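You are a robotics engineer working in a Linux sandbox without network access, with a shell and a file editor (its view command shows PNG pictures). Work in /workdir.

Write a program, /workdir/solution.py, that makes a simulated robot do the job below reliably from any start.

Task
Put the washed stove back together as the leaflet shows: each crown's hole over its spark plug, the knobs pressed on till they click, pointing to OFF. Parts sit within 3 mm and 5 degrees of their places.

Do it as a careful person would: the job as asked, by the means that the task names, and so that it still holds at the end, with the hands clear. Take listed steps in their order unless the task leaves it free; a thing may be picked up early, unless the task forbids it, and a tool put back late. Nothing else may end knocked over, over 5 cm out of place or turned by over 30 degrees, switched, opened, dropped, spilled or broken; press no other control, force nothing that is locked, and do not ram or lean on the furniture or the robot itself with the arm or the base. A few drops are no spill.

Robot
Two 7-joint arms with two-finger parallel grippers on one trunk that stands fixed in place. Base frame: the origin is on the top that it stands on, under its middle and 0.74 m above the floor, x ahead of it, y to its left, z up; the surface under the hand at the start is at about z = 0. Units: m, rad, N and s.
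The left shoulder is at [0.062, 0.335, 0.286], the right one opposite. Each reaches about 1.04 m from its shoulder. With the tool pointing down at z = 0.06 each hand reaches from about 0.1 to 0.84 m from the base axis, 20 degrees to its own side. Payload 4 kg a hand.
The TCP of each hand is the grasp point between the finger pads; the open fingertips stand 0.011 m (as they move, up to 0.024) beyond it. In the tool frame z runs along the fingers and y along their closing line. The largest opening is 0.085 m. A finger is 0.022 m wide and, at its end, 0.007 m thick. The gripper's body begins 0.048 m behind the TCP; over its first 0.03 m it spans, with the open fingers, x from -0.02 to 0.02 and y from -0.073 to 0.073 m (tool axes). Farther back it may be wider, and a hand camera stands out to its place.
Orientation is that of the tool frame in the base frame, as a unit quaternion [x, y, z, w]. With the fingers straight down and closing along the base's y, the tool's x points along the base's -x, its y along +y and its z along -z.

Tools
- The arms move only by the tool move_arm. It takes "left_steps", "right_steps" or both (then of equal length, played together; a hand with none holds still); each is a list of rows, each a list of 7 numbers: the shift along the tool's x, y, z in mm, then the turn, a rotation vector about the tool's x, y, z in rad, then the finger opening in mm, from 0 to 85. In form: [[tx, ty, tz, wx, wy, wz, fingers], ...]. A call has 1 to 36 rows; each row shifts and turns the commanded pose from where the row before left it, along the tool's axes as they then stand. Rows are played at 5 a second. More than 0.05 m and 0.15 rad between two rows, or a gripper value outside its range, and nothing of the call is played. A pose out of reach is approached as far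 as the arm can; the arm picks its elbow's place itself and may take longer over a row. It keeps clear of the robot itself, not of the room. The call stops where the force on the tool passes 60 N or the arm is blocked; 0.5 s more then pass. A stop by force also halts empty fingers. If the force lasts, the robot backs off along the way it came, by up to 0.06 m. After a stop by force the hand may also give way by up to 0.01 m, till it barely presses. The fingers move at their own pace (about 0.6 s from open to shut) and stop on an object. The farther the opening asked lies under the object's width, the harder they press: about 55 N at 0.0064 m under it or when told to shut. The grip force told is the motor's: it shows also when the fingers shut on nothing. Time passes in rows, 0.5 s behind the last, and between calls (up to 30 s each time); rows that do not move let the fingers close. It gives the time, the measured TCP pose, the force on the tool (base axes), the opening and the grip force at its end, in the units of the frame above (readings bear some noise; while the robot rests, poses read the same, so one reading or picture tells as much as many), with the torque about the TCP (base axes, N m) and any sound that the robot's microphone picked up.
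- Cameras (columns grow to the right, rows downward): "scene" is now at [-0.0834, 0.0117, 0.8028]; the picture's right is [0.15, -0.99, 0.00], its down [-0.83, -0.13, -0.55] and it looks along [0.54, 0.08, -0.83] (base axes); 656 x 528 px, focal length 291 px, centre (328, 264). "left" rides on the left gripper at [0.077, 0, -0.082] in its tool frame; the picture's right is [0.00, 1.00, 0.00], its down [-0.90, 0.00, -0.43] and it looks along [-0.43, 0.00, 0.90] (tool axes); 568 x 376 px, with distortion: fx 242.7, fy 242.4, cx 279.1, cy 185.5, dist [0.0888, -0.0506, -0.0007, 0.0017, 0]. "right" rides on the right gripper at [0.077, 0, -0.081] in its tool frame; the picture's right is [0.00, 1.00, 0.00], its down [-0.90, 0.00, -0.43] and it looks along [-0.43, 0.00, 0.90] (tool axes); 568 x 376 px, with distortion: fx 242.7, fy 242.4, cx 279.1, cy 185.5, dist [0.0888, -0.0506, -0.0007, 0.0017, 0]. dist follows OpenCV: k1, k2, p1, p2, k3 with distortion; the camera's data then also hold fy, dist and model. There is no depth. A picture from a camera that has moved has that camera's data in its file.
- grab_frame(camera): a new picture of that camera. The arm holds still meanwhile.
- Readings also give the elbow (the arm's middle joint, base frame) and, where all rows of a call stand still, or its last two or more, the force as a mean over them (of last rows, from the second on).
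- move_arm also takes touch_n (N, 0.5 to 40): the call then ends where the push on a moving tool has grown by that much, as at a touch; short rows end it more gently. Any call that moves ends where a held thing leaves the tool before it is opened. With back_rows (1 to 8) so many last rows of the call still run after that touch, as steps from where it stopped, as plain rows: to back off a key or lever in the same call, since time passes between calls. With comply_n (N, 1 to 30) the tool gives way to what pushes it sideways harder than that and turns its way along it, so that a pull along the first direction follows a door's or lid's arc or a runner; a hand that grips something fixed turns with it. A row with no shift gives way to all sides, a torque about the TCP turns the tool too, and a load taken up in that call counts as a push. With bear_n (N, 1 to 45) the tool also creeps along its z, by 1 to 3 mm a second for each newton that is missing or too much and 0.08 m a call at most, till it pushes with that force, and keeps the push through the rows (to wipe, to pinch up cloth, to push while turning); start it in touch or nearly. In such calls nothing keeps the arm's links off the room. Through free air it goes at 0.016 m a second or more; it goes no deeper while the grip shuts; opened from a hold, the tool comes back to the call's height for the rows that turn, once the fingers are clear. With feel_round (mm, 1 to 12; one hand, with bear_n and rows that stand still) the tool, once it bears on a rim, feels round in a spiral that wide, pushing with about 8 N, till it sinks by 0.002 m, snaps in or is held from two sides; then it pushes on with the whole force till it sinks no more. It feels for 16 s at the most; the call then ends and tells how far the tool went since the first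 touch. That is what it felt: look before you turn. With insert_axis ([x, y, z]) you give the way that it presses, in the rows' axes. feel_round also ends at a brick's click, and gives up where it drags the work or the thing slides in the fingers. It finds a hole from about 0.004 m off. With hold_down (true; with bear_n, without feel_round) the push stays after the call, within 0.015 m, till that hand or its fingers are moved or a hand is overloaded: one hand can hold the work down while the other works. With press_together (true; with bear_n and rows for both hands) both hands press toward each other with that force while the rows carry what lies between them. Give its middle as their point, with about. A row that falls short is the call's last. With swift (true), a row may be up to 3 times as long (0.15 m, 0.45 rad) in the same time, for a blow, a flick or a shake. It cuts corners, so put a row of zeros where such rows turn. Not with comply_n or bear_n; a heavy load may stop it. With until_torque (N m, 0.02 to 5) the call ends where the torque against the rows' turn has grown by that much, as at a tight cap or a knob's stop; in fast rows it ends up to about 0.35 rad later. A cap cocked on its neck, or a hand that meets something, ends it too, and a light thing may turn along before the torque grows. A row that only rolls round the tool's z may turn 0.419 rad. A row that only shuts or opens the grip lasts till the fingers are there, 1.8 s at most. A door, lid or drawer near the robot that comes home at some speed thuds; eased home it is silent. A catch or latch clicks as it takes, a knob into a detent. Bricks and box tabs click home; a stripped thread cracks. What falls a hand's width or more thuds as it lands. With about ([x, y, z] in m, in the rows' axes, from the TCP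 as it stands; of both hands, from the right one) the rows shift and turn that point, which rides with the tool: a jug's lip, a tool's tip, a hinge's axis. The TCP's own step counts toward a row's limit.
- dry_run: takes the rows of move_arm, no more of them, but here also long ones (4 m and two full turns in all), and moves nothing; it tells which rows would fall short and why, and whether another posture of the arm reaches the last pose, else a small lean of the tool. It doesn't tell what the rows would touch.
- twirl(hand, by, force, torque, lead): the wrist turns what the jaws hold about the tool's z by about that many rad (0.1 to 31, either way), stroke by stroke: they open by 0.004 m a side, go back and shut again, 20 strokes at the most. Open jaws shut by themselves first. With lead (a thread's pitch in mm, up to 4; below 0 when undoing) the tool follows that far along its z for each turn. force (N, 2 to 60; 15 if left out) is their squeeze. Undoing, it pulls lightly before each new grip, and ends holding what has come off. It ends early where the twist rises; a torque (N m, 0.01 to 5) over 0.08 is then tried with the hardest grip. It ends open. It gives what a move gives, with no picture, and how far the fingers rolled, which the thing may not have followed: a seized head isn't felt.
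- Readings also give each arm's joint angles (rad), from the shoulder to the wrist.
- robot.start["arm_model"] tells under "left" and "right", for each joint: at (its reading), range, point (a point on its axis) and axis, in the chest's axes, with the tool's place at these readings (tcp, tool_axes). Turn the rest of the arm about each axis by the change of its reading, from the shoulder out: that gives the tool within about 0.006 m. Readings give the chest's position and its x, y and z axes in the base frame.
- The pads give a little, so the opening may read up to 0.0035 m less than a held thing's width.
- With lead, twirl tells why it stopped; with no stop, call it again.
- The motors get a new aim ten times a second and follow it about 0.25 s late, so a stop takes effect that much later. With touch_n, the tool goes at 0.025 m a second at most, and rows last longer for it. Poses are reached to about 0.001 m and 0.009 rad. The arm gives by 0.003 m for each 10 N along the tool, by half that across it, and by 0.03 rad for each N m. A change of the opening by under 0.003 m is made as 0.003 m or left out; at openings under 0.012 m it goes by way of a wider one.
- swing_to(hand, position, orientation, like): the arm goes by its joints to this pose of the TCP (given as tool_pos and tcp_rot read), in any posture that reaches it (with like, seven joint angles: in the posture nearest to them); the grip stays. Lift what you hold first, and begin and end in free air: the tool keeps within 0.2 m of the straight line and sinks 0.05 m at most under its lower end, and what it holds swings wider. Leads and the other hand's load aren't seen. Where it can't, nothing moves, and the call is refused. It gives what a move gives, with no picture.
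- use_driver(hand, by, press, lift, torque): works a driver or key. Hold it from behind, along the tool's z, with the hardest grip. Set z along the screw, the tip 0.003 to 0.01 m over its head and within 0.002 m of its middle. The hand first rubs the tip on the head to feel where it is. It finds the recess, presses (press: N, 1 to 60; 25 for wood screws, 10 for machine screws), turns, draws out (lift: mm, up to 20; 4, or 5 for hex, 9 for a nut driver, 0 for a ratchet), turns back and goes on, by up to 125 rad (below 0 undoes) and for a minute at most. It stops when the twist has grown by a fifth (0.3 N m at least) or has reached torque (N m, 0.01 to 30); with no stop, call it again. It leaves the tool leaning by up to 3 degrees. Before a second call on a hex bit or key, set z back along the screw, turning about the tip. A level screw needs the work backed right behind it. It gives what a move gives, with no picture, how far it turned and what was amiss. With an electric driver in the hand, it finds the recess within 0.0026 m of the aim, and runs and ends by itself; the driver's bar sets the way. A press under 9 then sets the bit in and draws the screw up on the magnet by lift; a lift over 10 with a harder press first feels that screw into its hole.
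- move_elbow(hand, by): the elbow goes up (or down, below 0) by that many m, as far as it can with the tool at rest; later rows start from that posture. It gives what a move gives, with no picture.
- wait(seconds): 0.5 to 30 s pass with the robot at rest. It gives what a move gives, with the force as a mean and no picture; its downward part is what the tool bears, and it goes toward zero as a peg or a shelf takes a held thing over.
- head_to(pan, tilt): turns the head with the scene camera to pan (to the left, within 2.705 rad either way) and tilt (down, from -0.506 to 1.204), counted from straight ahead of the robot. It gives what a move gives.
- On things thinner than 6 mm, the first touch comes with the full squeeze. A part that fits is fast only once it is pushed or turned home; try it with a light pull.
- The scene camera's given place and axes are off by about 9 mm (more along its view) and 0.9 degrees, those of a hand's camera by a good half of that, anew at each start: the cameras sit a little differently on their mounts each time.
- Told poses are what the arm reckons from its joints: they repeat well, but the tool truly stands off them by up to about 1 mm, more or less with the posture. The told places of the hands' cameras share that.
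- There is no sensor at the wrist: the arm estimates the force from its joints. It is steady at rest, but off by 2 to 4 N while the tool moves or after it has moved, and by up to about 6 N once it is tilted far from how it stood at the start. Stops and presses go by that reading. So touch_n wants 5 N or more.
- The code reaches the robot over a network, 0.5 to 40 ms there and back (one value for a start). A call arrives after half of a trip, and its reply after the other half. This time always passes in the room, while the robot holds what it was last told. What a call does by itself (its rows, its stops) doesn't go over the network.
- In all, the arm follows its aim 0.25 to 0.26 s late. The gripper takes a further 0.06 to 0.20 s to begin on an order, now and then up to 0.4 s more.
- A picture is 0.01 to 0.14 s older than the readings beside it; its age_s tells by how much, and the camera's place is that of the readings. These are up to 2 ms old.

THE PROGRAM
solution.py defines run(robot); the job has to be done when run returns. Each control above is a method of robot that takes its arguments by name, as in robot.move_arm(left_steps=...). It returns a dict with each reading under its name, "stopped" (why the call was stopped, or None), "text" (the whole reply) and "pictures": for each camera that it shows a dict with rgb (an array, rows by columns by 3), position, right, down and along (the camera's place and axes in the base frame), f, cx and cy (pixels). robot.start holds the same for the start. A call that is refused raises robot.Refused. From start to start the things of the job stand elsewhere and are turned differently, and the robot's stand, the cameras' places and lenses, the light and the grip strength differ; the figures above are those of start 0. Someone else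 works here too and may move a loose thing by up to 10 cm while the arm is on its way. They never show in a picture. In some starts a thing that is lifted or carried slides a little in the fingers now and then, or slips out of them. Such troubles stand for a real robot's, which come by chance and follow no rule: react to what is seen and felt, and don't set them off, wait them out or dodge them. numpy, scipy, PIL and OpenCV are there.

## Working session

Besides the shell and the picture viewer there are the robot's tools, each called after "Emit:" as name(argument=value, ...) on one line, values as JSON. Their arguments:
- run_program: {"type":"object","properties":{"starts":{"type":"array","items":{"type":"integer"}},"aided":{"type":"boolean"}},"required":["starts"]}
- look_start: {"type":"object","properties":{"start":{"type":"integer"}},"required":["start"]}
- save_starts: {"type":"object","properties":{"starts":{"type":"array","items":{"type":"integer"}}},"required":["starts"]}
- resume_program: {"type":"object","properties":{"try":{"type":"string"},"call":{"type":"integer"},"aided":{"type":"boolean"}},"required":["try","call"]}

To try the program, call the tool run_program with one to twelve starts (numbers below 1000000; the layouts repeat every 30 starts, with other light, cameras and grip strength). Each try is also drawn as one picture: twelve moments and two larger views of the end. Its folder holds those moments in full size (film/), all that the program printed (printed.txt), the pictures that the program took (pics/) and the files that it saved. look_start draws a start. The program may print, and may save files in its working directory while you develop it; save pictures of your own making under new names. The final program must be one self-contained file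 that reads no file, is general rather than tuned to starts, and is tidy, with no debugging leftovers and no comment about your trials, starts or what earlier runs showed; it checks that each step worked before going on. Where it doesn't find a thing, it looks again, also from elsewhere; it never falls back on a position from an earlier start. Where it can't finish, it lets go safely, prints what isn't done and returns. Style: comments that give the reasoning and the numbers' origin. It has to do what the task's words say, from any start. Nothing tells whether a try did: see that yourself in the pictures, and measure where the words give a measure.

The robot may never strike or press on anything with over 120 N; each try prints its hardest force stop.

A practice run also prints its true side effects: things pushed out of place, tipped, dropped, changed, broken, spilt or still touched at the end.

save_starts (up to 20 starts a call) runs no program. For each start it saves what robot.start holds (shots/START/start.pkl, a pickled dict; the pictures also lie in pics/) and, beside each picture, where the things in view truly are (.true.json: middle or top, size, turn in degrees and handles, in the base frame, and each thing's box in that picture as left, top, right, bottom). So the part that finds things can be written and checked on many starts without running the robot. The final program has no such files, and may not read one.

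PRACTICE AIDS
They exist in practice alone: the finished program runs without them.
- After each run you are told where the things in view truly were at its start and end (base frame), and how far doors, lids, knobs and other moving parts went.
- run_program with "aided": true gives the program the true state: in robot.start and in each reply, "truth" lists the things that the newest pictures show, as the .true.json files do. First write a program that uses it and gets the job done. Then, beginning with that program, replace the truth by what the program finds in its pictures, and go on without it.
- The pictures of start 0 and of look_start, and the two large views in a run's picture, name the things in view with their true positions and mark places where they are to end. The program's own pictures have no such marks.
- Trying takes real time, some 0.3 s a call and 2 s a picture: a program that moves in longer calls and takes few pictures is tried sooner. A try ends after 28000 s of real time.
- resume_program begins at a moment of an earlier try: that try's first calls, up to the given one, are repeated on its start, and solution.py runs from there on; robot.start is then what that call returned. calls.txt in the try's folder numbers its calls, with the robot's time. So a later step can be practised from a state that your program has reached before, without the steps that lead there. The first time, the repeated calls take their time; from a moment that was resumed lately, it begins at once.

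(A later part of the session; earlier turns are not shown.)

```bash
cd /workdir; cat src/a_geo.py src/b_shape.py src/c_view.py
```

```text
"""Puts the washed table stove back together as its leaflet shows.

Order: crowns, ring, caps, trivets, knobs. Everything is found with the two hand cameras, by
fitting the edges of simple shape models to their pictures.

Lengths are in mm. A pose is a 4 x 4 matrix in the base frame unless its name says otherwise.
"""
import contextlib
import copy
import functools
import itertools
from collections import Counter, namedtuple
from dataclasses import dataclass

import cv2
import numpy as np
from scipy.linalg import block_diag
from scipy.optimize import least_squares
from scipy.spatial import ConvexHull
from scipy.spatial.distance import cdist
from scipy.spatial.transform import Rotation

# ---------------------------------------------------------------------------------- geometry

X, Y, Z = np.eye(3)
DEG = np.pi / 180


def turn(vector):
    """The rotation matrix of a rotation vector."""
    return cv2.Rodrigues(np.array(vector, float))[0]


def rotvec(matrix):
    return Rotation.from_matrix(matrix[:3, :3]).as_rotvec()


def pose(place=(0, 0, 0), axes=np.eye(3)):
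    matrix = np.eye(4)
    matrix[:3, :3], matrix[:3, 3] = axes, place
    return matrix


def spin(axis, angle):
    return pose(axes=turn(axis * angle))


def inverse(at):
    return pose(-at[:3, 3] @ at[:3, :3], at[:3, :3].T)


def carry(at, points):
    """Points of a body's own frame, in the frame where the body has the pose `at`."""
    return np.asarray(points, float) @ at[:3, :3].T + at[:3, 3]


def nudge(at, step):
    """A pose shifted by step[:3] and turned about its own origin by step[3:]."""
    return pose(at[:3, 3] + step[:3], turn(step[3:6]) @ at[:3, :3])


def offset(at, origin):
    """The step that nudge needs to get from `origin` to `at`."""
    return np.r_[at[:3, 3] - origin[:3, 3], rotvec(at[:3, :3] @ origin[:3, :3].T)]


def raised(at, by):
    return pose(Z * by) @ at


def backed(at, by):
    """A tool pose drawn back along its own axis."""
    return at @ pose(-Z * by)


def wrap(angle, period=2 * np.pi):
    return (angle + period / 2) % period - period / 2


def unit(vectors):
    return vectors / (np.linalg.norm(vectors, axis=-1, keepdims=True) + 1e-12)


def apart(a, b):
    """The level distance between two poses."""
    return float(np.hypot(*(a[:2, 3] - b[:2, 3])))


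def lean_of(up):
    """The shortest rotation vector that takes the vertical to the direction `up`."""
    return unit(np.cross(Z, up)) * np.arccos(np.clip(up[2], -1, 1))


def tilt(at):
    return float(np.arccos(np.clip(at[2, 2], -1, 1)))


def levelled(at):
    return pose(at[:3, 3], turn(-lean_of(at[:3, 2])) @ at[:3, :3])


def heading(at):
    flat = levelled(at)
    return float(np.arctan2(flat[1, 0], flat[0, 0]))


def rim(radius, height, count):
    angles = np.arange(count) * 2 * np.pi / count
    return np.c_[radius * np.cos(angles), radius * np.sin(angles), np.full(count, float(height))]


def corners(x, y, z):
    return np.array(list(itertools.product(x, y, z)), float)


# -------------------------------------------------------------------------------- shape models

# How much these count as an edge, going to its bright side: a step up in brightness, one up in
# colourfulness, and the two steps down. Glossy black can glare brighter than what lies round it.
# Bare metal may be brighter or darker than what lies round it.
GREY, COLOUR, METAL = (1, 0, 0, 0), (0, 0.6, 0, 0), (0.8, 0.5, 0.8, 0)
GLOSSY, STRIPE, COLOURED_INSIDE = (1, 0.7, 0, 0), (1, 0, 0.7, 0), (0.5, 0, 0, 0.5)


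class Shape:
    """A body as the cameras see it: points along its edges, and the convex solids it fills.

    An edge point is either on a crease of a dark body, which shows only while it lies on the
    body's outline, or on a mark, a step in brightness that shows whenever its face does.
    """

    def __init__(self):
        self.solids = []
        self.points, self.along, self.face, self.other = (np.zeros((0, 3)) for _ in range(4))
        self.mix, self.is_mark = np.zeros((0, 4)), np.zeros(0, bool)

    def _add(self, points, along, face, other, is_mark, mix=GREY):
        """`other` is a crease's second face, or the way to a mark's brighter side."""
        new = np.broadcast_arrays(points, along, face, other)
        old = self.points, self.along, self.face, self.other
        self.points, self.along, self.face, self.other = map(np.vstack, zip(old, new))
        self.mix = np.vstack([self.mix, np.tile(mix, (len(points), 1))])
        self.is_mark = np.r_[self.is_mark, np.full(len(points), is_mark)]

    def _line(self, start, end, spacing, *look):
        count = max(1, round(np.linalg.norm(end - start) / spacing))
        points = start + (np.arange(count)[:, None] + 0.5) / count * (end - start)
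        self._add(points, unit(end - start), *look)

    @staticmethod
    def _sides(profile):
        """The outward normals of a counter-clockwise polygon's sides."""
        steps = np.roll(profile, -1, 0) - profile
        return unit(steps[:, ::-1] * (1, -1))

    def fill(self, profile, centre=(0, 0, 0)):
        """A solid turned about z from a convex, counter-clockwise (radius, height) polygon."""
        spokes = np.stack([rim(radius, height, 24) + centre for radius, height in profile], 1)
        if min(radius for radius, _ in profile) > 0:
            self.solids += list(np.concatenate([spokes, np.roll(spokes, 1, 0)], 1))
        else:
            self.solids.append(spokes.reshape(-1, 3))
        return self

    def turned(self, profile, count, centre=(0, 0, 0), mix=GREY):
        """Such a solid, with its outline."""
        sides, out = self._sides(np.array(profile, float)), rim(1, 0, count)
        for i, (radius, height) in enumerate(profile):
            if radius > 0:
                faces = [out * sides[k, 0] + Z * sides[k, 1] for k in (i - 1, i)]
                self._add(out * radius + Z * height + centre, np.cross(Z, out), *faces, False, mix)
        return self.fill(profile, centre)

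    def drum(self, radius, bottom, top, count, mix):
        """An upright cylinder with its outline."""
        return self.turned([(0, bottom), (radius, bottom), (radius, top), (0, top)], count, mix=mix)

    def brim(self, radius, height, count, mix, facing=1):
        """The edge of a round top face whose wall mirrors the table, and so has no clear foot."""
        out = rim(1, 0, count)
        self._add(out * radius + Z * height, np.cross(Z, out), Z, facing * out, False, mix)
        return self

    def post(self, radius, height, centre, mix):
        """An upright pin, with the outline of its flanks."""
        out = rim(1, 0, 16)
        for before, after in zip(np.roll(out, 1, 0), out):
            foot = centre + unit(before + after) * radius
            self._line(foot, foot + Z * height, 1.5, before, after, False, mix)
        return self.fill([(0, 0), (radius, 0), (radius, height), (0, height)], centre)

    def slab(self, profile, thickness, angle=0.0, spacing=3.0, mix=GREY):
        """A plate cut to a convex, counter-clockwise (x, z) polygon and turned about z."""
        axes = turn(Z * angle)
        plane, across = axes[:, ::2].T, axes[:, 1]
        profile = np.array(profile, float)
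        tips, sides, half = profile @ plane, self._sides(profile) @ plane, across * thickness / 2
        for i, tip in enumerate(tips):
            self._line(tip - half, tip + half, spacing, sides[i - 1], sides[i], False, mix)
            for sign in (-1, 1):
                self._line(tips[i - 1] + sign * half, tip + sign * half, spacing,
                           sides[i - 1], sign * across, False, mix)
        self.solids.append(np.vstack([tips - half, tips + half]))
        return self

    def stroke(self, start, end, bright, angle=0.0, spacing=1.5, mix=GREY):
        """A straight mark on a level face, turned about z."""
        axes = turn(Z * angle)
        self._line(axes @ start, axes @ end, spacing, Z, axes @ bright, True, mix)
        return self

    def circle(self, radius, centre, count, mix=GREY, bright_outside=True, face=Z):
        """A round mark on a level face."""
        out = rim(1, 0, count)
        self._add(out * radius + centre, np.cross(Z, out), face, out if bright_outside else -out,
                  True, mix)
        return self


# ------------------------------------------------------------------------------------ the hand

def fingertip(opening):
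    """How far the fingertips stand beyond the TCP.

    They swing on 56 mm links: 11 mm beyond it when open, 24 mm when shut.
    """
    return 11 + 56 * (np.sqrt(1 - ((opening / 2 - 5.5) / 56) ** 2) - 0.751)


def finger_solids(opening):
    """Convex solids round both fingers and their links, in the tool frame."""
    inner, tip = opening / 2, fingertip(opening)
    pad = corners((-11, 11), (inner, inner + 7), (tip - 40, tip))
    rib = corners((-9, 9), (inner + 7, inner + 13), (tip - 40, tip - 4))
    outer_link = np.vstack([corners((-14, 14), (inner + 3, inner + 14), [tip - 38]),
                            corners((-14, 14), (inner + 3, inner + 33), [tip - 45]),
                            corners((-14, 14), (30, 70), [tip - 85])])
    inner_link = np.vstack([corners((-20, 20), (inner + 1, inner + 13), [tip - 42]),
                            corners((-20, 20), (6, 20), [-75])])
    return [solid * (1, side, 1)
            for solid in (pad, rib, outer_link, inner_link) for side in (-1, 1)]


# ------------------------------------------------------------------------------------ pictures

def camera_pose(picture):
    left, _, right = np.linalg.svd(np.array([picture[k] for k in ("right", "down", "along")]).T)
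    return pose(np.array(picture["position"]) * 1000, left @ right)


def slopes(layers):
    """The directions in which brightness and colourfulness rise, fading where they barely do."""
    fields = []
    for layer, faint in ((np.log(layers[..., 0] + 15), 0.05), (layers[..., 1].copy(), 0.025)):
        rise = [cv2.Sobel(layer, cv2.CV_32F, *order, scale=1 / 8) for order in ((1, 0), (0, 1))]
        size = cv2.magnitude(*rise) + faint
        fields += [part / size for part in rise]
    return np.dstack(fields)


def weighed(rises, mix):
    """Rises in brightness and colourfulness, at many places for each edge point, as edges."""
    return np.maximum(rises * mix[:, None, :2], rises * -mix[:, None, 2:]).sum(2)


class View:
    """A hand camera's picture, freed of lens distortion, with the camera's pose."""

    def __init__(self, picture, tool, opening, mount_error):
        self.focal = np.array([picture["f"], picture.get("fy", picture["f"])])
        self.centre = np.array([picture["cx"], picture["cy"]])
        lens = np.diag([*self.focal, 1.0])
        lens[:2, 2] = self.centre
        rgb = np.ascontiguousarray(picture["rgb"], np.uint8)
        maps = cv2.initUndistortRectifyMap(lens, np.array(picture.get("dist", np.zeros(5)), float),
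                                           None, lens, rgb.shape[1::-1], cv2.CV_32FC1)
        colour = cv2.remap(rgb.astype(np.float32), *maps, cv2.INTER_CUBIC).clip(0, 255)
        self.colour = cv2.GaussianBlur(colour, (0, 0), 0.6)
        red, green, blue = self.colour.transpose(2, 0, 1)
        self.grey = cv2.cvtColor(self.colour, cv2.COLOR_RGB2GRAY)
        # The teal mats and the wood have colour and the parts have none. That sets a part off
        # even where it is bare metal, has a highlight or borders on its own shadow.
        tint = np.maximum(green - red, red - blue).clip(0) / (self.grey + 25)
        self.layers = np.dstack([self.grey, cv2.GaussianBlur(tint.clip(0, 0.6), (0, 0), 0.6)])
        self.slopes = slopes(self.layers)
        self.outside = cv2.remap(np.zeros(rgb.shape[:2], np.uint8), *maps, cv2.INTER_NEAREST,
                                 borderValue=1)
        self.outside[[0, -1]] = self.outside[:, [0, -1]] = 1
        self.told, self.tool, self.opening = camera_pose(picture), tool, opening
        self.calibrate(mount_error)

    def calibrate(self, mount_error):
        self.pose = self.told @ mount_error
        fingers = self.silhouette(finger_solids(self.opening), self.tool)
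        self.hidden = cv2.dilate(fingers | self.outside, np.ones((5, 5), np.uint8))

    def project(self, points):
        local = (points - self.pose[:3, 3]) @ self.pose[:3, :3]
        return local[..., :2] / np.maximum(local[..., 2:], 1.0) * self.focal + self.centre

    def lift(self, pixel, height):
        """The point at this height that a pixel shows."""
        ray = self.pose[:3, :3] @ np.r_[(pixel - self.centre) / self.focal, 1]
        return self.pose[:3, 3] + ray * (height - self.pose[2, 3]) / min(ray[2], -1e-3)

    def silhouette(self, solids, at):
        mask = np.zeros(self.grey.shape, np.uint8)
        for solid in solids:
            pixels = (self.project(carry(at, solid)) * 16).clip(-2e5, 2e5).astype(np.int32)
            cv2.fillConvexPoly(mask, cv2.convexHull(pixels), 1, cv2.LINE_8, 4)
        return mask

    def without(self, *bodies):
        """This view less what lies behind these (solids, pose), or is lost against their black."""
        rest = copy.copy(self)
        for solids, at in bodies:
            rest.hidden = rest.hidden | cv2.dilate(self.silhouette(solids, at), None)
        return rest

    def without_outlines(self, *bodies):
        """This view less the outlines of these (solids, pose), so that what lies on them shows."""
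        rest = copy.copy(self)
        for solids, at in bodies:
            body = self.silhouette(solids, at)
            rest.hidden = rest.hidden | cv2.morphologyEx(body, cv2.MORPH_GRADIENT, None)
        return rest

    def uncovered(self):
        other = copy.copy(self)
        other.hidden = np.zeros_like(self.hidden)
        return other

    def moved(self, by):
        other = copy.copy(self)
        other.pose = by @ self.pose
        return other

    def shifted(self, pixels):
        other = copy.copy(self)
        other.centre = self.centre + pixels
        return other

    @staticmethod
    def read(image, pixels, how=cv2.INTER_LINEAR):
        size = pixels.shape[:-1] + image.shape[2:]
        if not pixels.size:
            return np.zeros(size, image.dtype)
        grid = pixels.astype(np.float32).reshape(len(pixels), -1, 2).clip(-1, 9999)
        return cv2.remap(image, grid, None, how, borderMode=cv2.BORDER_REPLICATE).reshape(size)

    def shows(self, points):
        return self.read(self.hidden, self.project(points), cv2.INTER_NEAREST) == 0

    def edges(self, shape, at):
        """The shape's edge points that this view should show.

        Gives their numbers, their pixels, the picture's direction to their brighter side, and
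        how many pixels they move that way for each mm along the base axes.
        """
        axes = at[:3, :3]
        rays = unit(shape.points - carry(inverse(at), self.pose[:3, 3]))
        first, second = (rays * shape.face).sum(1), (rays * shape.other).sum(1)
        index = np.flatnonzero(np.where(shape.is_mark, first < -0.3, first * second < 0))
        is_mark, points = shape.is_mark[index], carry(at, shape.points[index])
        bright = shape.other[index] + shape.face[index] * ~is_mark[:, None]
        across = np.cross(shape.along[index], rays[index])
        across *= np.sign((across * bright).sum(1))[:, None]
        across = across @ axes.T
        normals = (across @ self.pose[:3, :2]) / self.focal
        length = np.linalg.norm(normals, axis=1, keepdims=True) + 1e-12
        normals /= length
        depth = np.maximum((points - self.pose[:3, 3]) @ self.pose[:3, 2:3], 1.0)
        gain, pixels = across / length / depth, self.project(points)
        beside = pixels + 2 * normals
        keep = self.shows(points) & (self.read(self.hidden, beside, cv2.INTER_NEAREST) == 0)
        if not is_mark.all():
            body = self.silhouette(shape.solids, at)
            keep &= is_mark | (self.read(body, beside, cv2.INTER_NEAREST) == 0)
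        return index[keep], pixels[keep], normals[keep], gain[keep]

    def steps(self, mix, pixels, normals, reach):
        """Along each normal: how far off the likeliest step is, and its contrast."""
        marks = np.arange(-reach - 1.5, reach + 1.6, 0.5)
        lines = self.read(self.layers, pixels[:, None] + marks[:, None] * normals[:, None])
        lines[..., 0] /= 2 * lines[..., 0].mean(1, keepdims=True) + 30
        rise = weighed(lines[:, 4:] - lines[:, :-4], mix)
        before, here, after = rise[:, :-2], rise[:, 1:-1], rise[:, 2:]
        marks = marks[3:-3]
        contrast = here * (here >= before) * (here >= after)
        best = np.argmax(contrast * np.exp(-(marks / reach) ** 2), 1)
        pick = np.arange(len(best)), best
        bend = np.minimum(before[pick] - 2 * here[pick] + after[pick], -1e-6)
        return marks[best] + (0.25 * (before - after)[pick] / bend).clip(-0.5, 0.5), contrast[pick]


def firmness(shift, turns, axes=np.eye(3), pivot=(0, 0, 0)):
    """The weight matrix of a belief that a pose is right to these mm and degrees.

    They count along and about `axes`, at the point that lies `pivot` from the pose's origin.
    """
    frame = np.kron(np.eye(2), axes.T)
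    frame[:3, 3:] = axes.T @ np.cross(np.eye(3), pivot).T
    spread = np.r_[np.broadcast_to(shift, 3), np.broadcast_to(turns, 3) * DEG]
    return frame.T @ np.diag(spread ** -2.0) @ frame


class Fit:
    """The pose in which a shape's edges best meet the edges in some views.

    `score` is the share of the expected edge points that has a clear edge within about a pixel,
    and `weight` tells how firmly the pictures alone hold each direction of the pose. The arm
    sways by half a millimetre, so all views but the first may shift a little to agree with it.
    """

    BLEED = 0.35    # px that a bright side bleeds over an edge, from blur under the camera's gamma
    FAINT = 0.06    # the contrast below which a step may be grain or a soft shadow
    SWAY = 0.5      # px

    def __init__(self, shape, views, start, belief, prior=None, reaches=(6, 4, 3, 2, 2)):
        # The unknowns besides the pose: the bleed's error, then two shifts for each view.
        extras = np.zeros(1 + 2 * len(views))
        spread = np.r_[0.1, 1e-3, 1e-3, np.full(len(extras) - 3, self.SWAY)]
        hold, prior = block_diag(belief, np.diag(spread ** -2)), start if prior is None else prior
        self.pose, self.views = start, views
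        for reach in reaches:
            slopes, errors, trust = [], [], []
            for view, own in zip(self.views, np.eye(len(views))):
                index, pixels, normals, gain = view.edges(shape, self.pose)
                found, contrast = view.steps(shape.mix[index], pixels, normals, reach)
                lever = np.cross(shape.points[index] @ self.pose[:3, :3].T, gain)
                slopes.append(np.c_[gain, lever, -np.ones(len(gain)), np.kron(own, normals)])
                errors.append(found + self.BLEED + extras[0])
                trust.append((contrast / self.FAINT - 0.5).clip(0, 1))
            slopes, errors, trust = map(np.concatenate, (slopes, errors, trust))
            pull, miss = hold @ np.r_[offset(prior, self.pose), -extras], errors
            for softness in (0.6, 0.4, 0.3):
                weighted = slopes.T * trust / (1 + (miss / (softness * reach)) ** 2) ** 2
                step = np.linalg.solve(weighted @ slopes + hold, weighted @ errors + pull)
                miss = errors - slopes @ step
            self.pose, extras = nudge(self.pose, step), extras + step[6:]
            self.views = [view.shifted(by) for view, by in zip(views, extras[1:].reshape(-1, 2))]
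        self.weight = (weighted @ slopes)[:6, :6]
        self.count = len(miss)
        self.score = float((trust * np.exp(-miss ** 2 / 1.5)).sum() / max(self.count, 12))
```

```bash
cd /workdir; cat src/d_parts.py src/e_find.py
```

```text
# ------------------------------------------------------------------------ the stove and its parts
#
# All sizes were measured by triangulation from close pictures. A part's frame has its origin
# under its middle and z up; x points to a crown's hole, along a trivet's prong, or the way a
# knob points. The stove's frame has its origin on the top plate under the small burner, with x
# to its back, which is also where OFF is.

PLATE_HEIGHT = 64.7
MAT_HEIGHT, RAIL_HEIGHT = 8.0, 17.0     # the mats, and the rails and stands on them
STEM_X, DOT_X = -128.0, -101.5
FEET = np.array([(60, 330, 0), (0, 0, 0), (60, -330, 0)])   # the robot's own; 46 mm in radius

Burner = namedtuple("Burner", "y bowl cup_outer cup_inner plug_out plug_angle")
BURNERS = {"large": Burner(132.0, 64.9, 22.4, 18.1, 44.7, -50 * DEG),
           "small": Burner(0.0, 39.8, 14.4, 10.1, 18.7, 40 * DEG),
           "medium": Burner(-121.0, 51.9, 17.4, 13.0, 22.4, -20 * DEG)}

# A way to hold a part: the point between the pads, the axes that the tool may have before it
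# leans about its closing line, the width there, how far the tips should reach past that point,
# and the lowest height on the part that they may come to. `cost` ranks less firm grips behind.
Grip = namedtuple("Grip", "point axes width depth lowest cost", defaults=(-np.inf, 0))
DOWN = np.diag([-1.0, 1.0, -1.0])   # the tool's axes when it points straight down at heading 0
BY_FACES = [DOWN @ turn(X * side * np.pi / 2) for side in (-1, 1)]
ANY_ANGLE = np.arange(24) * 15 * DEG


def from_above(*angles):
    """The tool's axes when it points down and its x has these angles about z."""
    return [turn(Z * (angle + np.pi)) @ DOWN for angle in angles]


def is_on_stove(at):
    return at[2, 3] > PLATE_HEIGHT - 10


def is_fallen(at):
    """A part that leans this much has to be stood up before it can be fitted."""
    return tilt(at) > 25 * DEG


@dataclass(eq=False)
class Kind:
    family: str
    size: str
    shape: Shape            # for measuring
    radius: float
    circles: list           # (radius, height, +1 if dark inside): what the search looks for first
    grips: list             # from above
    other_grips: list       # further ones for a part that has fallen over or is hemmed in
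    period: float           # the turn after which it is the same again; 0 if it is round
    seat: float = 0.0       # its height over the top plate when it is in place
    ledge: float = 8.0      # how much higher it stands when it just misses that place
    rough: Shape = None     # for telling it from afar, where `shape` is too fine for that
    whole: Shape = None     # for telling it any way up and on any ground
    pitch: float = 0.0      # the turn after which it only looks nearly the same
    hover: float = 30.0     # from this high over its seat it touches nothing, even if it has slid

    def __post_init__(self):
        self.name = f"{self.size} {self.family}".strip()
        self.rough, self.whole = self.rough or self.shape, self.whole or self.shape
        self.hull = np.vstack(self.shape.solids)
        self.is_bare = self.family == "crown"       # bare metal; all other parts are black
        self.is_flat = self.family in ("cap", "ring")   # these look the same when upside down

    def looks(self, at):
        """The shape to tell it by when it has this pose."""
        return self.whole if is_fallen(at) or is_on_stove(at) else self.rough

    def underside(self, at):
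        """The height of the part's lowest point."""
        return carry(at, self.hull)[:, 2].min()


def make_stove():
    shape = Shape()
    for burner in BURNERS.values():
        bowl, cup = burner.bowl, (0, burner.y, 17.3)
        shape.turned([(0, 0), (bowl, 0), (bowl, 2.8), (0, 9)], 80, Y * burner.y)
        plug = Y * burner.y + turn(Z * burner.plug_angle) @ X * burner.plug_out
        shape.fill([(0, 0), (burner.cup_outer, 0), (burner.cup_outer, 17.3)], Y * burner.y)
        shape.fill([(0, 0), (2.5, 0), (2.5, 23.3)], plug)
        shape.circle(burner.cup_inner, cup, 24)
        shape.circle(burner.cup_outer, cup, 24, bright_outside=False)
        shape.circle(1.7, (DOT_X, burner.y, 0), 16, COLOURED_INSIDE)
        shape.post(3.1, 11, np.array([STEM_X, burner.y, 3]), COLOURED_INSIDE)
    return Kind("stove", "", shape, 205, [(BURNERS["small"].bowl, 2, 1)], [], [], 2 * np.pi)


def make_crown(size, radius, top, teeth, frame_radius, bore, tube_top=None):
    """Teeth round the rim, two lugs, and two bars that frame the hole for the spark plug."""
    shape, outer, pitch = Shape(), radius - 1.3, 2 * np.pi / teeth
    stem, neck = BURNERS[size].cup_inner - 0.8, 10.5
    for tooth in range(2, teeth - 1):
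        for side in (-1, 1):
            shape.stroke((outer - 3.5, -side, top), (outer - 0.5, -side, top), -side * Y,
                         (tooth + side / 2) * pitch)
        if abs(abs(wrap(tooth * pitch)) - 120 * DEG) * outer > 3.5:
            shape.stroke((outer - 4, -1, top), (outer - 4, 1, top), X, tooth * pitch)
    for sign, side in itertools.product((-1, 1), repeat=2):
        shape.stroke((outer - 10, side * 1.5, top), (outer - 4, side * 1.5, top), -side * Y,
                     sign * 120 * DEG, 1.0)
        shape.stroke((frame_radius, side * 0.7, top), (outer - 2 - 2 * side * sign, side * 0.7, top),
                     -side * Y, sign * np.arcsin(5.7 / outer), 1.0)
    mouth = Z * (tube_top - 4 if tube_top else top - 2)
    shape.circle(bore, mouth, 24)
    rough = Shape().brim(outer + 0.1, top, 64, COLOUR).circle(bore, mouth, 20)
    rough.fill([(0, 0), (stem, 0), (outer, neck), (outer, top), (0, top)])
    whole = Shape().drum(stem, 0, neck, 24, METAL).circle(bore, mouth, 20)
    whole.turned([(0, neck), (radius, neck), (radius, top - 6), (outer, top), (0, top)], 48, mix=METAL)
    whole.circle(bore, 0 * Z, 20, face=-Z).circle(stem, 0 * Z, 16, METAL, face=-Z)
    if tube_top:    # too wide for the fingers, so it is held by the tube in its middle or its stem
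        whole.drum(13, top, tube_top, 16, METAL)
        grip = Grip((0, 0, tube_top - 6), from_above(*ANY_ANGLE), 26.5, 5, tube_top - 12)
    else:
        grip = Grip((0, 0, top - 8), from_above(*ANY_ANGLE), 2 * radius, 6, 4)
    by_stem = Grip((0, 0, 4), grip.axes, 2 * stem, 4, cost=3)
    shape.solids = whole.solids
    return Kind("crown", size, shape, radius, [(outer, top, 1)], [grip], [by_stem], 2 * np.pi,
                seat=7.5, rough=rough, whole=whole, pitch=pitch)


def make_ring():
    """A flat ring, held across its band."""
    shape = Shape().brim(53, 6, 90, GLOSSY).brim(32.8, 6, 60, GLOSSY, -1)
    shape.fill([(33, 1), (53, 1), (53, 6), (33, 6)])
    grips = [Grip((0, side * 42.5, 4), from_above(0), 21.1, 4, -1) for side in (-1, 1)]
    return Kind("ring", "", shape, 53, [(53, 6, 1), (32.8, 6, -1)], grips, [], 0,
                seat=30.2, ledge=1.7)


def make_cap(size, radius, seat):
    """A shallow dome. On the black ring, its highlight makes it the brighter of the two."""
    profile = [(0, 1.2), (radius, 1.2), (radius - 0.5, 4.9), (0, 6.5)]
    grip = Grip((0, 0, 3), from_above(0), 2 * radius, 5, -4.5)
    return Kind("cap", size, Shape().turned(profile, 48), radius, [(radius, 3, 1)], [grip], [], 0,
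                seat, ledge=1.7, whole=Shape().turned(profile, 48, mix=STRIPE))


def make_trivet(size, radius, tip):
    """A ring with four prongs; it is held by a prong's bar, with the camera over its middle."""
    shape = Shape().turned([(radius - 6.7, 0), (radius + 0.2, 0), (radius + 0.2, 7.3),
                            (radius - 6.7, 7.3)], 72)
    bend, corner = (radius - 7.6, 47), (radius, 54.3)
    leg = [(radius - 6.5, 7.3), (radius, 7.3), corner, bend]
    bar = [(tip + 4, 49.3), bend, corner, (radius - 3.7, 58), (tip, 58), (tip, 53.5)]
    grips, others = [], []
    for angle in np.arange(4) * np.pi / 2:
        shape.slab(leg, 6.9, angle, 4).slab(bar, 6.9, angle, 4)
        grip = Grip(turn(Z * angle) @ (tip + 17, 0, 53), from_above(angle + np.pi), 6.9, 11, 35)
        grips += [grip, grip._replace(axes=from_above(angle), cost=2)]
        # By the top of a bar, where it lies on another trivet, or by the ring between two legs.
        on_ring = turn(Z * (angle + 45 * DEG)) @ (radius - 3.3, 0, 3.6)
        others += [grip._replace(axes=from_above(angle, angle + np.pi), depth=2, cost=4),
                   Grip(on_ring, from_above(angle - 45 * DEG, angle + 135 * DEG), 6.9, 6),
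                   Grip(on_ring, BY_FACES, 7.3, 8, cost=1)]
    return Kind("trivet", size, shape, radius, [(radius, 4, 1), (radius - 7, 4, -1)], grips,
                others, np.pi / 2, seat=0.2, ledge=2.8, hover=45)


def make_knob():
    """A disc with a fin on it; the white stripe on the fin is its pointer."""
    shape = Shape().drum(18.1, 0, 8.2, 36, GLOSSY)
    fin = [(-17.4, 8.2), (17.4, 8.2), (16.9, 25.5), (15.6, 26.8), (-15.6, 26.8), (-16.9, 25.5)]
    shape.slab(fin, 11.0, mix=GLOSSY)
    for side, end in ((-1, 3.0), (1, 15.5)):
        shape.stroke((3, side * 1.2, 26.8), (15.5, side * 1.2, 26.8), -side * Y, mix=STRIPE)
        shape.stroke((end, -1.2, 26.8), (end, 1.2, 26.8), -side * X, mix=STRIPE)
    grips = [Grip((0, 0, 18), from_above(0, np.pi), 12.5, 8, 9.5),
             Grip((0, 0, 18), from_above(-np.pi / 2, np.pi / 2), 34, 8, 9.5, 1.5)]
    others = [Grip((0, 0, 6), from_above(*ANY_ANGLE), 36, 6)]
    for side in (-1, 1):    # off its middle, where something stands close by
        others += [grips[0]._replace(point=(14 * side, 0, 20), depth=7, cost=3),
                   grips[1]._replace(point=(0, 9 * side, 20), depth=7, cost=3),
                   Grip((0, 13 * side, 4.1), BY_FACES, 8.2, 5, cost=3)]
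    return Kind("knob", "", shape, 18, [(18, 6, 1)], grips, others, 2 * np.pi, seat=3.0,
                pitch=np.pi)


STOVE = make_stove()
CROWNS = {"large": make_crown("large", 50, 21.7, 58, 32, 7.4, tube_top=38),
          "small": make_crown("small", 23.6, 21.7, 26, 9.7, 4.6),
          "medium": make_crown("medium", 27.5, 23.7, 32, 11.5, 5.7)}
RING = make_ring()
CAPS = {"large": make_cap("centre", 16.6, 43.6),
        "small": make_cap("small", 27, 26.8),
        "medium": make_cap("medium", 30, 29.3)}
TRIVETS = {"large": make_trivet("large", 73, 27),
           "small": make_trivet("small", 48, 17),
           "medium": make_trivet("medium", 60, 22)}
KNOB = make_knob()
KINDS = [*CROWNS.values(), RING, *CAPS.values(), *TRIVETS.values(), KNOB]


# ------------------------------------------------------------------------------- finding things

Sighting = namedtuple("Sighting", "kind pose score view")

# A true match has three quarters of its edge or more; a wrong shape meets a part's in places only.
FAINT_LIKENESS, LIKELY, SURE = 0.4, 0.5, 0.75


def body(sighting):
    return sighting.kind.shape.solids, sighting.pose


def slide(view, shape, start, spread):
    """Slides a pose level, by up to `spread` px, to where its edges run with the picture's."""
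    index, pixels, normals, _ = view.edges(shape, start)
    if len(index) < 12:
        return 0.0, start
    line = np.arange(-spread, spread + 0.1, max(1.0, spread / 5))
    shifts = np.array(list(itertools.product(line, line)))
    rises = view.read(view.slopes, pixels[:, None] + shifts)
    rises = (rises.reshape(len(index), -1, 2) @ normals[..., None]).reshape(len(index), -1, 2)
    agreement = weighed(rises, shape.mix[index]).clip(0, 1).mean(0)
    best = np.argmax(agreement)
    middle = carry(start, shape.points[index].mean(0))
    moved = view.lift(view.project(middle) + shifts[best], middle[2])
    return agreement[best], pose(moved - middle) @ start


def match(view, shape, starts, belief, spread=4, tries=1):
    """The best fit from the few most promising of many starting poses."""
    ranked = sorted((slide(view, shape, start, spread) for start in starts), key=lambda r: -r[0])
    fits = [Fit(shape, [view], start, belief, reaches=(4, 3, 2, 2)) for _, start in ranked[:tries]]
    return max(fits, key=lambda fit: fit.score)


def evidence(views, shape, at):
    """How many of a shape's edge points lie on an edge just as it stands, less those that don't."""
    total = 0.0
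    for view in views:
        index, pixels, normals, _ = view.edges(shape, at)
        found, contrast = view.steps(shape.mix[index], pixels, normals, 1.5)
        total += ((contrast / Fit.FAINT / 2).clip(0, 1) * np.exp(-(found + Fit.BLEED) ** 2) - 0.5).sum()
    return total


def true_turn(views, kind, at):
    """Of the turns in which a crown or a knob looks nearly alike, the right one and its lead."""
    options = [at @ spin(Z, angle) for angle in np.arange(0, 2 * np.pi - 1e-3, kind.pitch)]
    marks = np.array([evidence(views, kind.shape, option) for option in options])
    second, best = np.argsort(marks)[-2:]
    return options[best], marks[best] - marks[second]


def circle_peaks(view, kinds, floor, around, reach):
    """For each kind, the places on a level floor where the picture shows circles of its size."""
    eye = view.pose[:3, 3]
    cell = float(np.clip((eye[2] - floor) / 250, 1.0, 1.7))
    line = np.arange(-reach, reach, cell, dtype=np.float32)
    plan = np.stack(np.meshgrid(line + around[0], line + around[1], [floor]), -1)[:, :, 0]
    pixels = view.project(plan)
    # Beyond 60 degrees from the vertical, a part hides too much of itself.
    shown = view.read(view.hidden, pixels, cv2.INTER_NEAREST) == 0
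    shown &= np.hypot(plan[..., 0] - eye[0], plan[..., 1] - eye[1]) < 1.75 * (eye[2] - floor)
    left, top, width, height = cv2.boundingRect(shown.astype(np.uint8))
    if min(width, height) < 20:
        return []
    box = np.s_[top:top + height, left:left + width]
    rises = slopes(view.read(view.layers, pixels[box])) * shown[box][..., None]
    dark, bare = rises[..., :2] + 0.3 * rises[..., 2:], rises[..., 2:] + 0.3 * rises[..., :2]
    peaks = []
    for kind in kinds:
        grow = (eye[2] - floor) / (eye[2] - floor - kind.circles[0][1])
        size = int(kind.circles[0][0] * grow / cell) + 5
        across = np.stack(np.meshgrid(*[np.arange(-size, size + 1.0)] * 2), -1)
        band = sum(sign * np.exp(-((np.linalg.norm(across, axis=2) - radius * grow / cell) / 1.5) ** 2)
                   for radius, _, sign in kind.circles)
        kernel = (unit(across) * band[..., None] / abs(band).sum()).astype(np.float32)
        field = bare if kind.is_bare else dark
        votes = sum(cv2.filter2D(field[..., i], -1, kernel[..., i], borderType=cv2.BORDER_CONSTANT)
                    for i in (0, 1))
        for _ in range(6 if kind is KNOB else 2):
            _, vote, _, (column, row) = cv2.minMaxLoc(votes)
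            if vote < 0.22:
                break
            cv2.circle(votes, (column, row), int(0.8 * size), 0, -1)
            place = plan[box][row, column].astype(float)
            place[:2] = eye[:2] + (place[:2] - eye[:2]) / grow
            peaks.append((kind, place))
    return peaks


def judged(view, kind, fit):
    score = fit.score * min(1, fit.count / 30)
    return Sighting(kind, fit.pose, score - (doubt(view, kind, fit.pose) if score > LIKELY else 0), view)


def confirm(view, kind, at):
    """Looks for a part just where it is thought to be."""
    return judged(view, kind, Fit(kind.looks(at), [view], at, firmness(3, (2, 2, 8))))


def follow(view, old, kinds):
    """An earlier sighting as a new view shows it, or None if nothing is there now.

    In one view a small part looks like a larger one farther off, and a highlight can pass for a
    lean. So each like kind is tried along the old line of sight, and has to fit both views.
    """
    eye, options = old.view.pose[:3, 3], []
    attitudes = [old.pose] + [levelled(old.pose)] * (not is_fallen(old.pose))
    for kind, at in itertools.product(kinds, attitudes):
        ratio = kind.radius / old.kind.radius
        if kind.family == old.kind.family and 0.8 < ratio < 1.25:
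            for share in {1, ratio}:
                start = pose(eye + (at[:3, 3] - eye) * share, at[:3, :3])
                both = Fit(kind.looks(at), [view, old.view], start, firmness(8, (2, 2, 8)))
                new = confirm(view, kind, both.pose)
                if new.score > LIKELY:
                    options.append((both.score + new.score - kind.is_flat * tilt(at) / 2, new))
    return max(options, key=lambda option: option[0])[1] if options else None


def tipped(kind, starts):
    """Poses with one side on a mat's edge, which tips a part by that height over its width."""
    slant = np.arctan(MAT_HEIGHT / (1.25 * kind.radius))
    return [nudge(start, np.r_[0, 0, 0, axis * slant]) for start in starts for axis in rim(1, 0, 6)]


def recognise(view, kind, place):
    """Fits a kind at a place, whichever way it is turned, and tipped if it may be on an edge."""
    shape = kind.rough
    angles = [0] if kind.is_bare or not kind.period else np.arange(0, kind.period, 15 * DEG)
    starts = [pose(place, turn(Z * angle)) for angle in angles]
    fit = match(view, shape, starts, firmness((10, 10, 4), (2, 2, 20)), tries=min(2, len(starts)))
    if 0.3 < fit.score < 0.85:
        starts = tipped(kind, starts[::2] if kind is KNOB else [levelled(fit.pose)])
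        other = match(view, shape, starts, firmness((10, 10, 4), (8, 8, 20)), tries=3)
        if other.score > fit.score + (0.12 if kind.is_bare else 0.05):
            fit = other
    return judged(view, kind, fit)


def shade(view, kind, at):
    """How bright most of a part is against the brighter things round it."""
    body = view.silhouette(kind.shape.solids, at)
    inside, around = (view.grey[(mask > 0) & (view.hidden == 0)] for mask in
                      (body, cv2.dilate(body, np.ones((15, 15), np.uint8)) - body))
    if min(len(inside), len(around)) < 10:
        return 0.0
    return float(np.median(inside) / (np.percentile(around, 75) + 1))


def doubt(view, kind, at):
    """What speaks against a sighting though its edges fit.

    A wrong size fits only at a height where nothing lies. Crowns are bare metal, and all else
    is black; but so are parts of the robot, which overhang its feet.
    """
    height = kind.underside(at)
    low, high = (0, RAIL_HEIGHT) if height < 45 else (PLATE_HEIGHT, PLATE_HEIGHT + 60)
    misplaced = max(low - 3 - height, height - high - 2, 0)
    miscoloured = max((0.45 - shade(view, kind, at)) * (1 if kind.is_bare else -1), 0)
    is_robot = at[0, 3] < -60 or cdist(FEET[:, :2], [at[:2, 3]]).min() < 50 + height / 2
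    return 0.03 * misplaced + min(miscoloured, 0.1 if kind is KNOB else 0.2) + 0.4 * is_robot


def scan(view, kinds, floors, around, reach):
    """The parts that a view shows. Edges that a surer one explains don't count for another."""
    found = [recognise(view, kind, place)
             for floor in floors for kind, place in circle_peaks(view, kinds, floor, around, reach)]
    kept, rest = [], view
    for sighting in sorted(found, key=lambda s: -s.score - s.kind.radius / 1000):
        if sighting.score > LIKELY and confirm(rest, sighting.kind, sighting.pose).score > LIKELY:
            kept.append(sighting)
            rest = rest.without(body(sighting))
    return kept


def all_ways(kind):
    """Axes about 20 degrees apart that cover every way in which a kind can look."""
    period = 0 if kind.is_bare else kind.pitch or kind.period
    for tip in np.arange(4 if kind.is_flat else 10) * 20 * DEG:
        for axis in rim(1, 0, max(1, round(18 * np.sin(tip)))):
            for twist in np.arange(0, period or 1e-3, 22.5 * DEG):
                yield turn(axis * tip) @ turn(Z * twist)


def sweep(view, kind, height):
    """Rough poses for a part whose middle is about this high, whichever way up it lies.

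    Its outline in each attitude is shifted over a coarse copy of the whole picture. Moving off
    the picture's middle shows a body from another side, so the pose is turned to match.
    """
    eye, middle = view.pose[:3, 3], view.lift(view.centre, height)
    cell = view.focal[0] * kind.radius / np.linalg.norm(middle - eye) / 9
    ways = rim(1, 0, 16)[:, :2]
    rises = view.slopes.reshape(-1, 2, 2) @ ways.T * (view.hidden.reshape(-1, 1, 1) == 0)
    strength = weighed(rises.transpose(0, 2, 1), kind.whole.mix.mean(0)[None]).clip(0, 1)
    # What runs across a direction counts against it, so that clutter comes to nothing.
    strength -= np.maximum(np.roll(strength, 4, 1), np.roll(strength, -4, 1))
    maps = [cv2.GaussianBlur(layer.clip(0).reshape(view.grey.shape), (0, 0), cell)
            for layer in strength.T.astype(np.float32)]
    maps = [np.pad(cv2.resize(layer, None, fx=1 / cell, fy=1 / cell), 20) for layer in maps]
    rows, columns = np.array(maps[0].shape) - 40
    clear, hits = view.uncovered(), []
    for axes in all_ways(kind):
        at = pose(middle - axes @ kind.hull.mean(0), axes)
        _, pixels, normals, _ = clear.edges(kind.whole, at)
        cells = ((pixels - view.centre) / cell).round().clip(-20, 20).astype(int) + 20
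        taps = set(zip(np.argmax(normals @ ways.T, 1), *cells.T))
        votes = sum(maps[way][y:y + rows, x:x + columns] for way, x, y in taps) / len(taps)
        _, vote, _, peak = cv2.minMaxLoc(votes)
        there = view.lift((np.array(peak) + 0.5) * cell - 0.5, height)
        swing = Rotation.align_vectors(there - eye, middle - eye)[0].as_matrix()
        hits.append((vote, there, pose(there, swing) @ pose(-middle) @ at))
    kept = []
    for _, there, at in sorted(hits, key=lambda hit: -hit[0]):
        if len(kept) < 24 and sum(np.linalg.norm(there - other) < kind.radius for other, _ in kept) < 10:
            kept.append((there, at))
    return [at for _, at in kept]


def search(kind, views, floors, near):
    """Sightings of a part that may lie any way up, from views of several sides.

    What falls out of the hand mostly comes to rest within 120 mm of the point under it, and a
    flat part seldom at a steep slant.
    """
    slack, starts = firmness(15, 15), []
    for view, floor in itertools.product(views, floors):
        starts += [recognise(view, kind, place).pose
                   for _, place in circle_peaks(view, [kind], floor, near, 200)]
        fits = [Fit(kind.whole, [view], slide(view, kind.whole, at, 4)[1], slack)
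                for at in sweep(view, kind, floor + kind.hull[:, 2].mean())]
        fits.sort(key=lambda fit: -fit.score * min(fit.count, 25))
        starts += [fit.pose for fit in fits[:6]]
    sightings = []
    for start in starts:
        fit = Fit(kind.whole, views, start, slack, reaches=(8, 6, 4, 3, 2, 2))
        doubts = min(doubt(view, kind, fit.pose) for view in views)
        doubts += max(apart(fit.pose, pose(near)) - 120, 0) / 800
        doubts += kind.is_flat * (tilt(fit.pose) / 2.2) ** 2
        score = fit.score * min(1, fit.count / 60) - doubts
        sightings.append(Sighting(kind, fit.pose, score, views[-1]))
    return sightings


def measure(kind, views, start):
    """A part's pose from close views. It is taken to lie level unless it clearly doesn't."""
    free = firmness((6, 6, 3), (8, 8, 10))
    fit = Fit(kind.looks(start), views, start, free)
    if is_fallen(fit.pose) and (not kind.is_flat or tilt(fit.pose) > 90 * DEG):
        return fit
    if kind.is_bare:
        starts = [fit.pose @ spin(Z, kind.pitch * share) for share in (0, 0.25, 0.5, 0.75)]
        fit = max((Fit(kind.shape, fit.views, at, free, reaches=(3, 2, 2)) for at in starts),
                  key=lambda fit: fit.score)
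    elif kind is KNOB and fit.score < 0.85:     # seen aslant, several attitudes look much alike
        turns, middle = [spin(Z, angle) for angle in ANY_ANGLE], 13 * Z
        starts = [pose(carry(fit.pose, middle)) @ at @ pose(-middle)
                  for at in turns + tipped(kind, turns)]
        other = match(views[0], kind.shape, starts, free, tries=12)
        fit = max(fit, Fit(kind.shape, views, other.pose, free), key=lambda fit: fit.score)
    start = true_turn(fit.views, kind, fit.pose)[0] if kind.pitch else fit.pose
    shape = kind.looks(start) if kind.is_flat else kind.shape
    fit = Fit(shape, fit.views, start, free, reaches=(2, 2))
    level = Fit(shape, fit.views, levelled(fit.pose), firmness((6, 6, 3), (0.05, 0.05, 10)),
                reaches=(2, 2, 2))
    # A cap is so flat that a highlight on its edge passes for a lean of several degrees.
    margin = 0.15 if kind.family == "cap" else 0.02
    return level if tilt(fit.pose) < 2.5 * DEG or level.score > fit.score - margin else fit


def measure_seated(kind, views, seat):
    """The pose of a part that should be in its seat.

    Black on black, a cap's or the ring's size is seen too poorly to tell its height. But neither
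    can stand high or aslant without also standing aside, so only that is measured.
    """
    if kind.is_flat:
        return Fit(kind.shape, views, seat, firmness((4, 4, 0.5), 0.5), reaches=(4, 3, 2, 2))
    return measure(kind, views, seat)


def find_stove(view):
    best = None
    for _, place in circle_peaks(view, [STOVE], PLATE_HEIGHT, view.pose[:2, 3], 400):
        starts = [pose(place, turn(Z * angle * DEG)) for angle in range(-24, 25, 3)]
        fit = match(view, STOVE.shape, starts, firmness(20, 3), spread=8)
        fit = Fit(STOVE.shape, [view], fit.pose, firmness(20, 3))
        if fit.score > 0.6 and fit.count > 150 and (best is None or fit.score > best.score):
            best = fit
    return best


def calibrate(sights):
    """A camera's error on its mount and the stove's pose, from (view, fit) pairs of the stove.

    Seen from different sides, the stove stays in one place only with the right mount. Each view
    counts by how firmly it holds the stove, less the arm's own error of 0.3 mm and 0.06 degrees.
    """
    flat = levelled(sights[0][1].pose)
    flat[2, 3] = PLATE_HEIGHT
    slack = np.linalg.inv(firmness(0.3, 0.06))
    terms = [(view.told, inverse(view.pose) @ fit.pose,
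              np.linalg.cholesky(np.linalg.inv(np.linalg.inv(fit.weight) + slack)).T)
             for view, fit in sights]
    # The mounts are off by some 6 mm and 0.6 degrees; the stove stands level on the table.
    spread = np.r_[6, 6, 6, [0.6 * DEG] * 3, 100, 100, 0.4, 0.15 * DEG, 0.15 * DEG, 1]

    def misses(steps):
        mount, stove = nudge(np.eye(4), steps[:6]), nudge(flat, steps[6:])
        return np.concatenate([steps / spread] + [root @ offset(told @ mount @ seen, stove)
                                                  for told, seen, root in terms])

    steps = least_squares(misses, np.zeros(12), x_scale=spread).x
    return nudge(np.eye(4), steps[:6]), nudge(flat, steps[6:])
```

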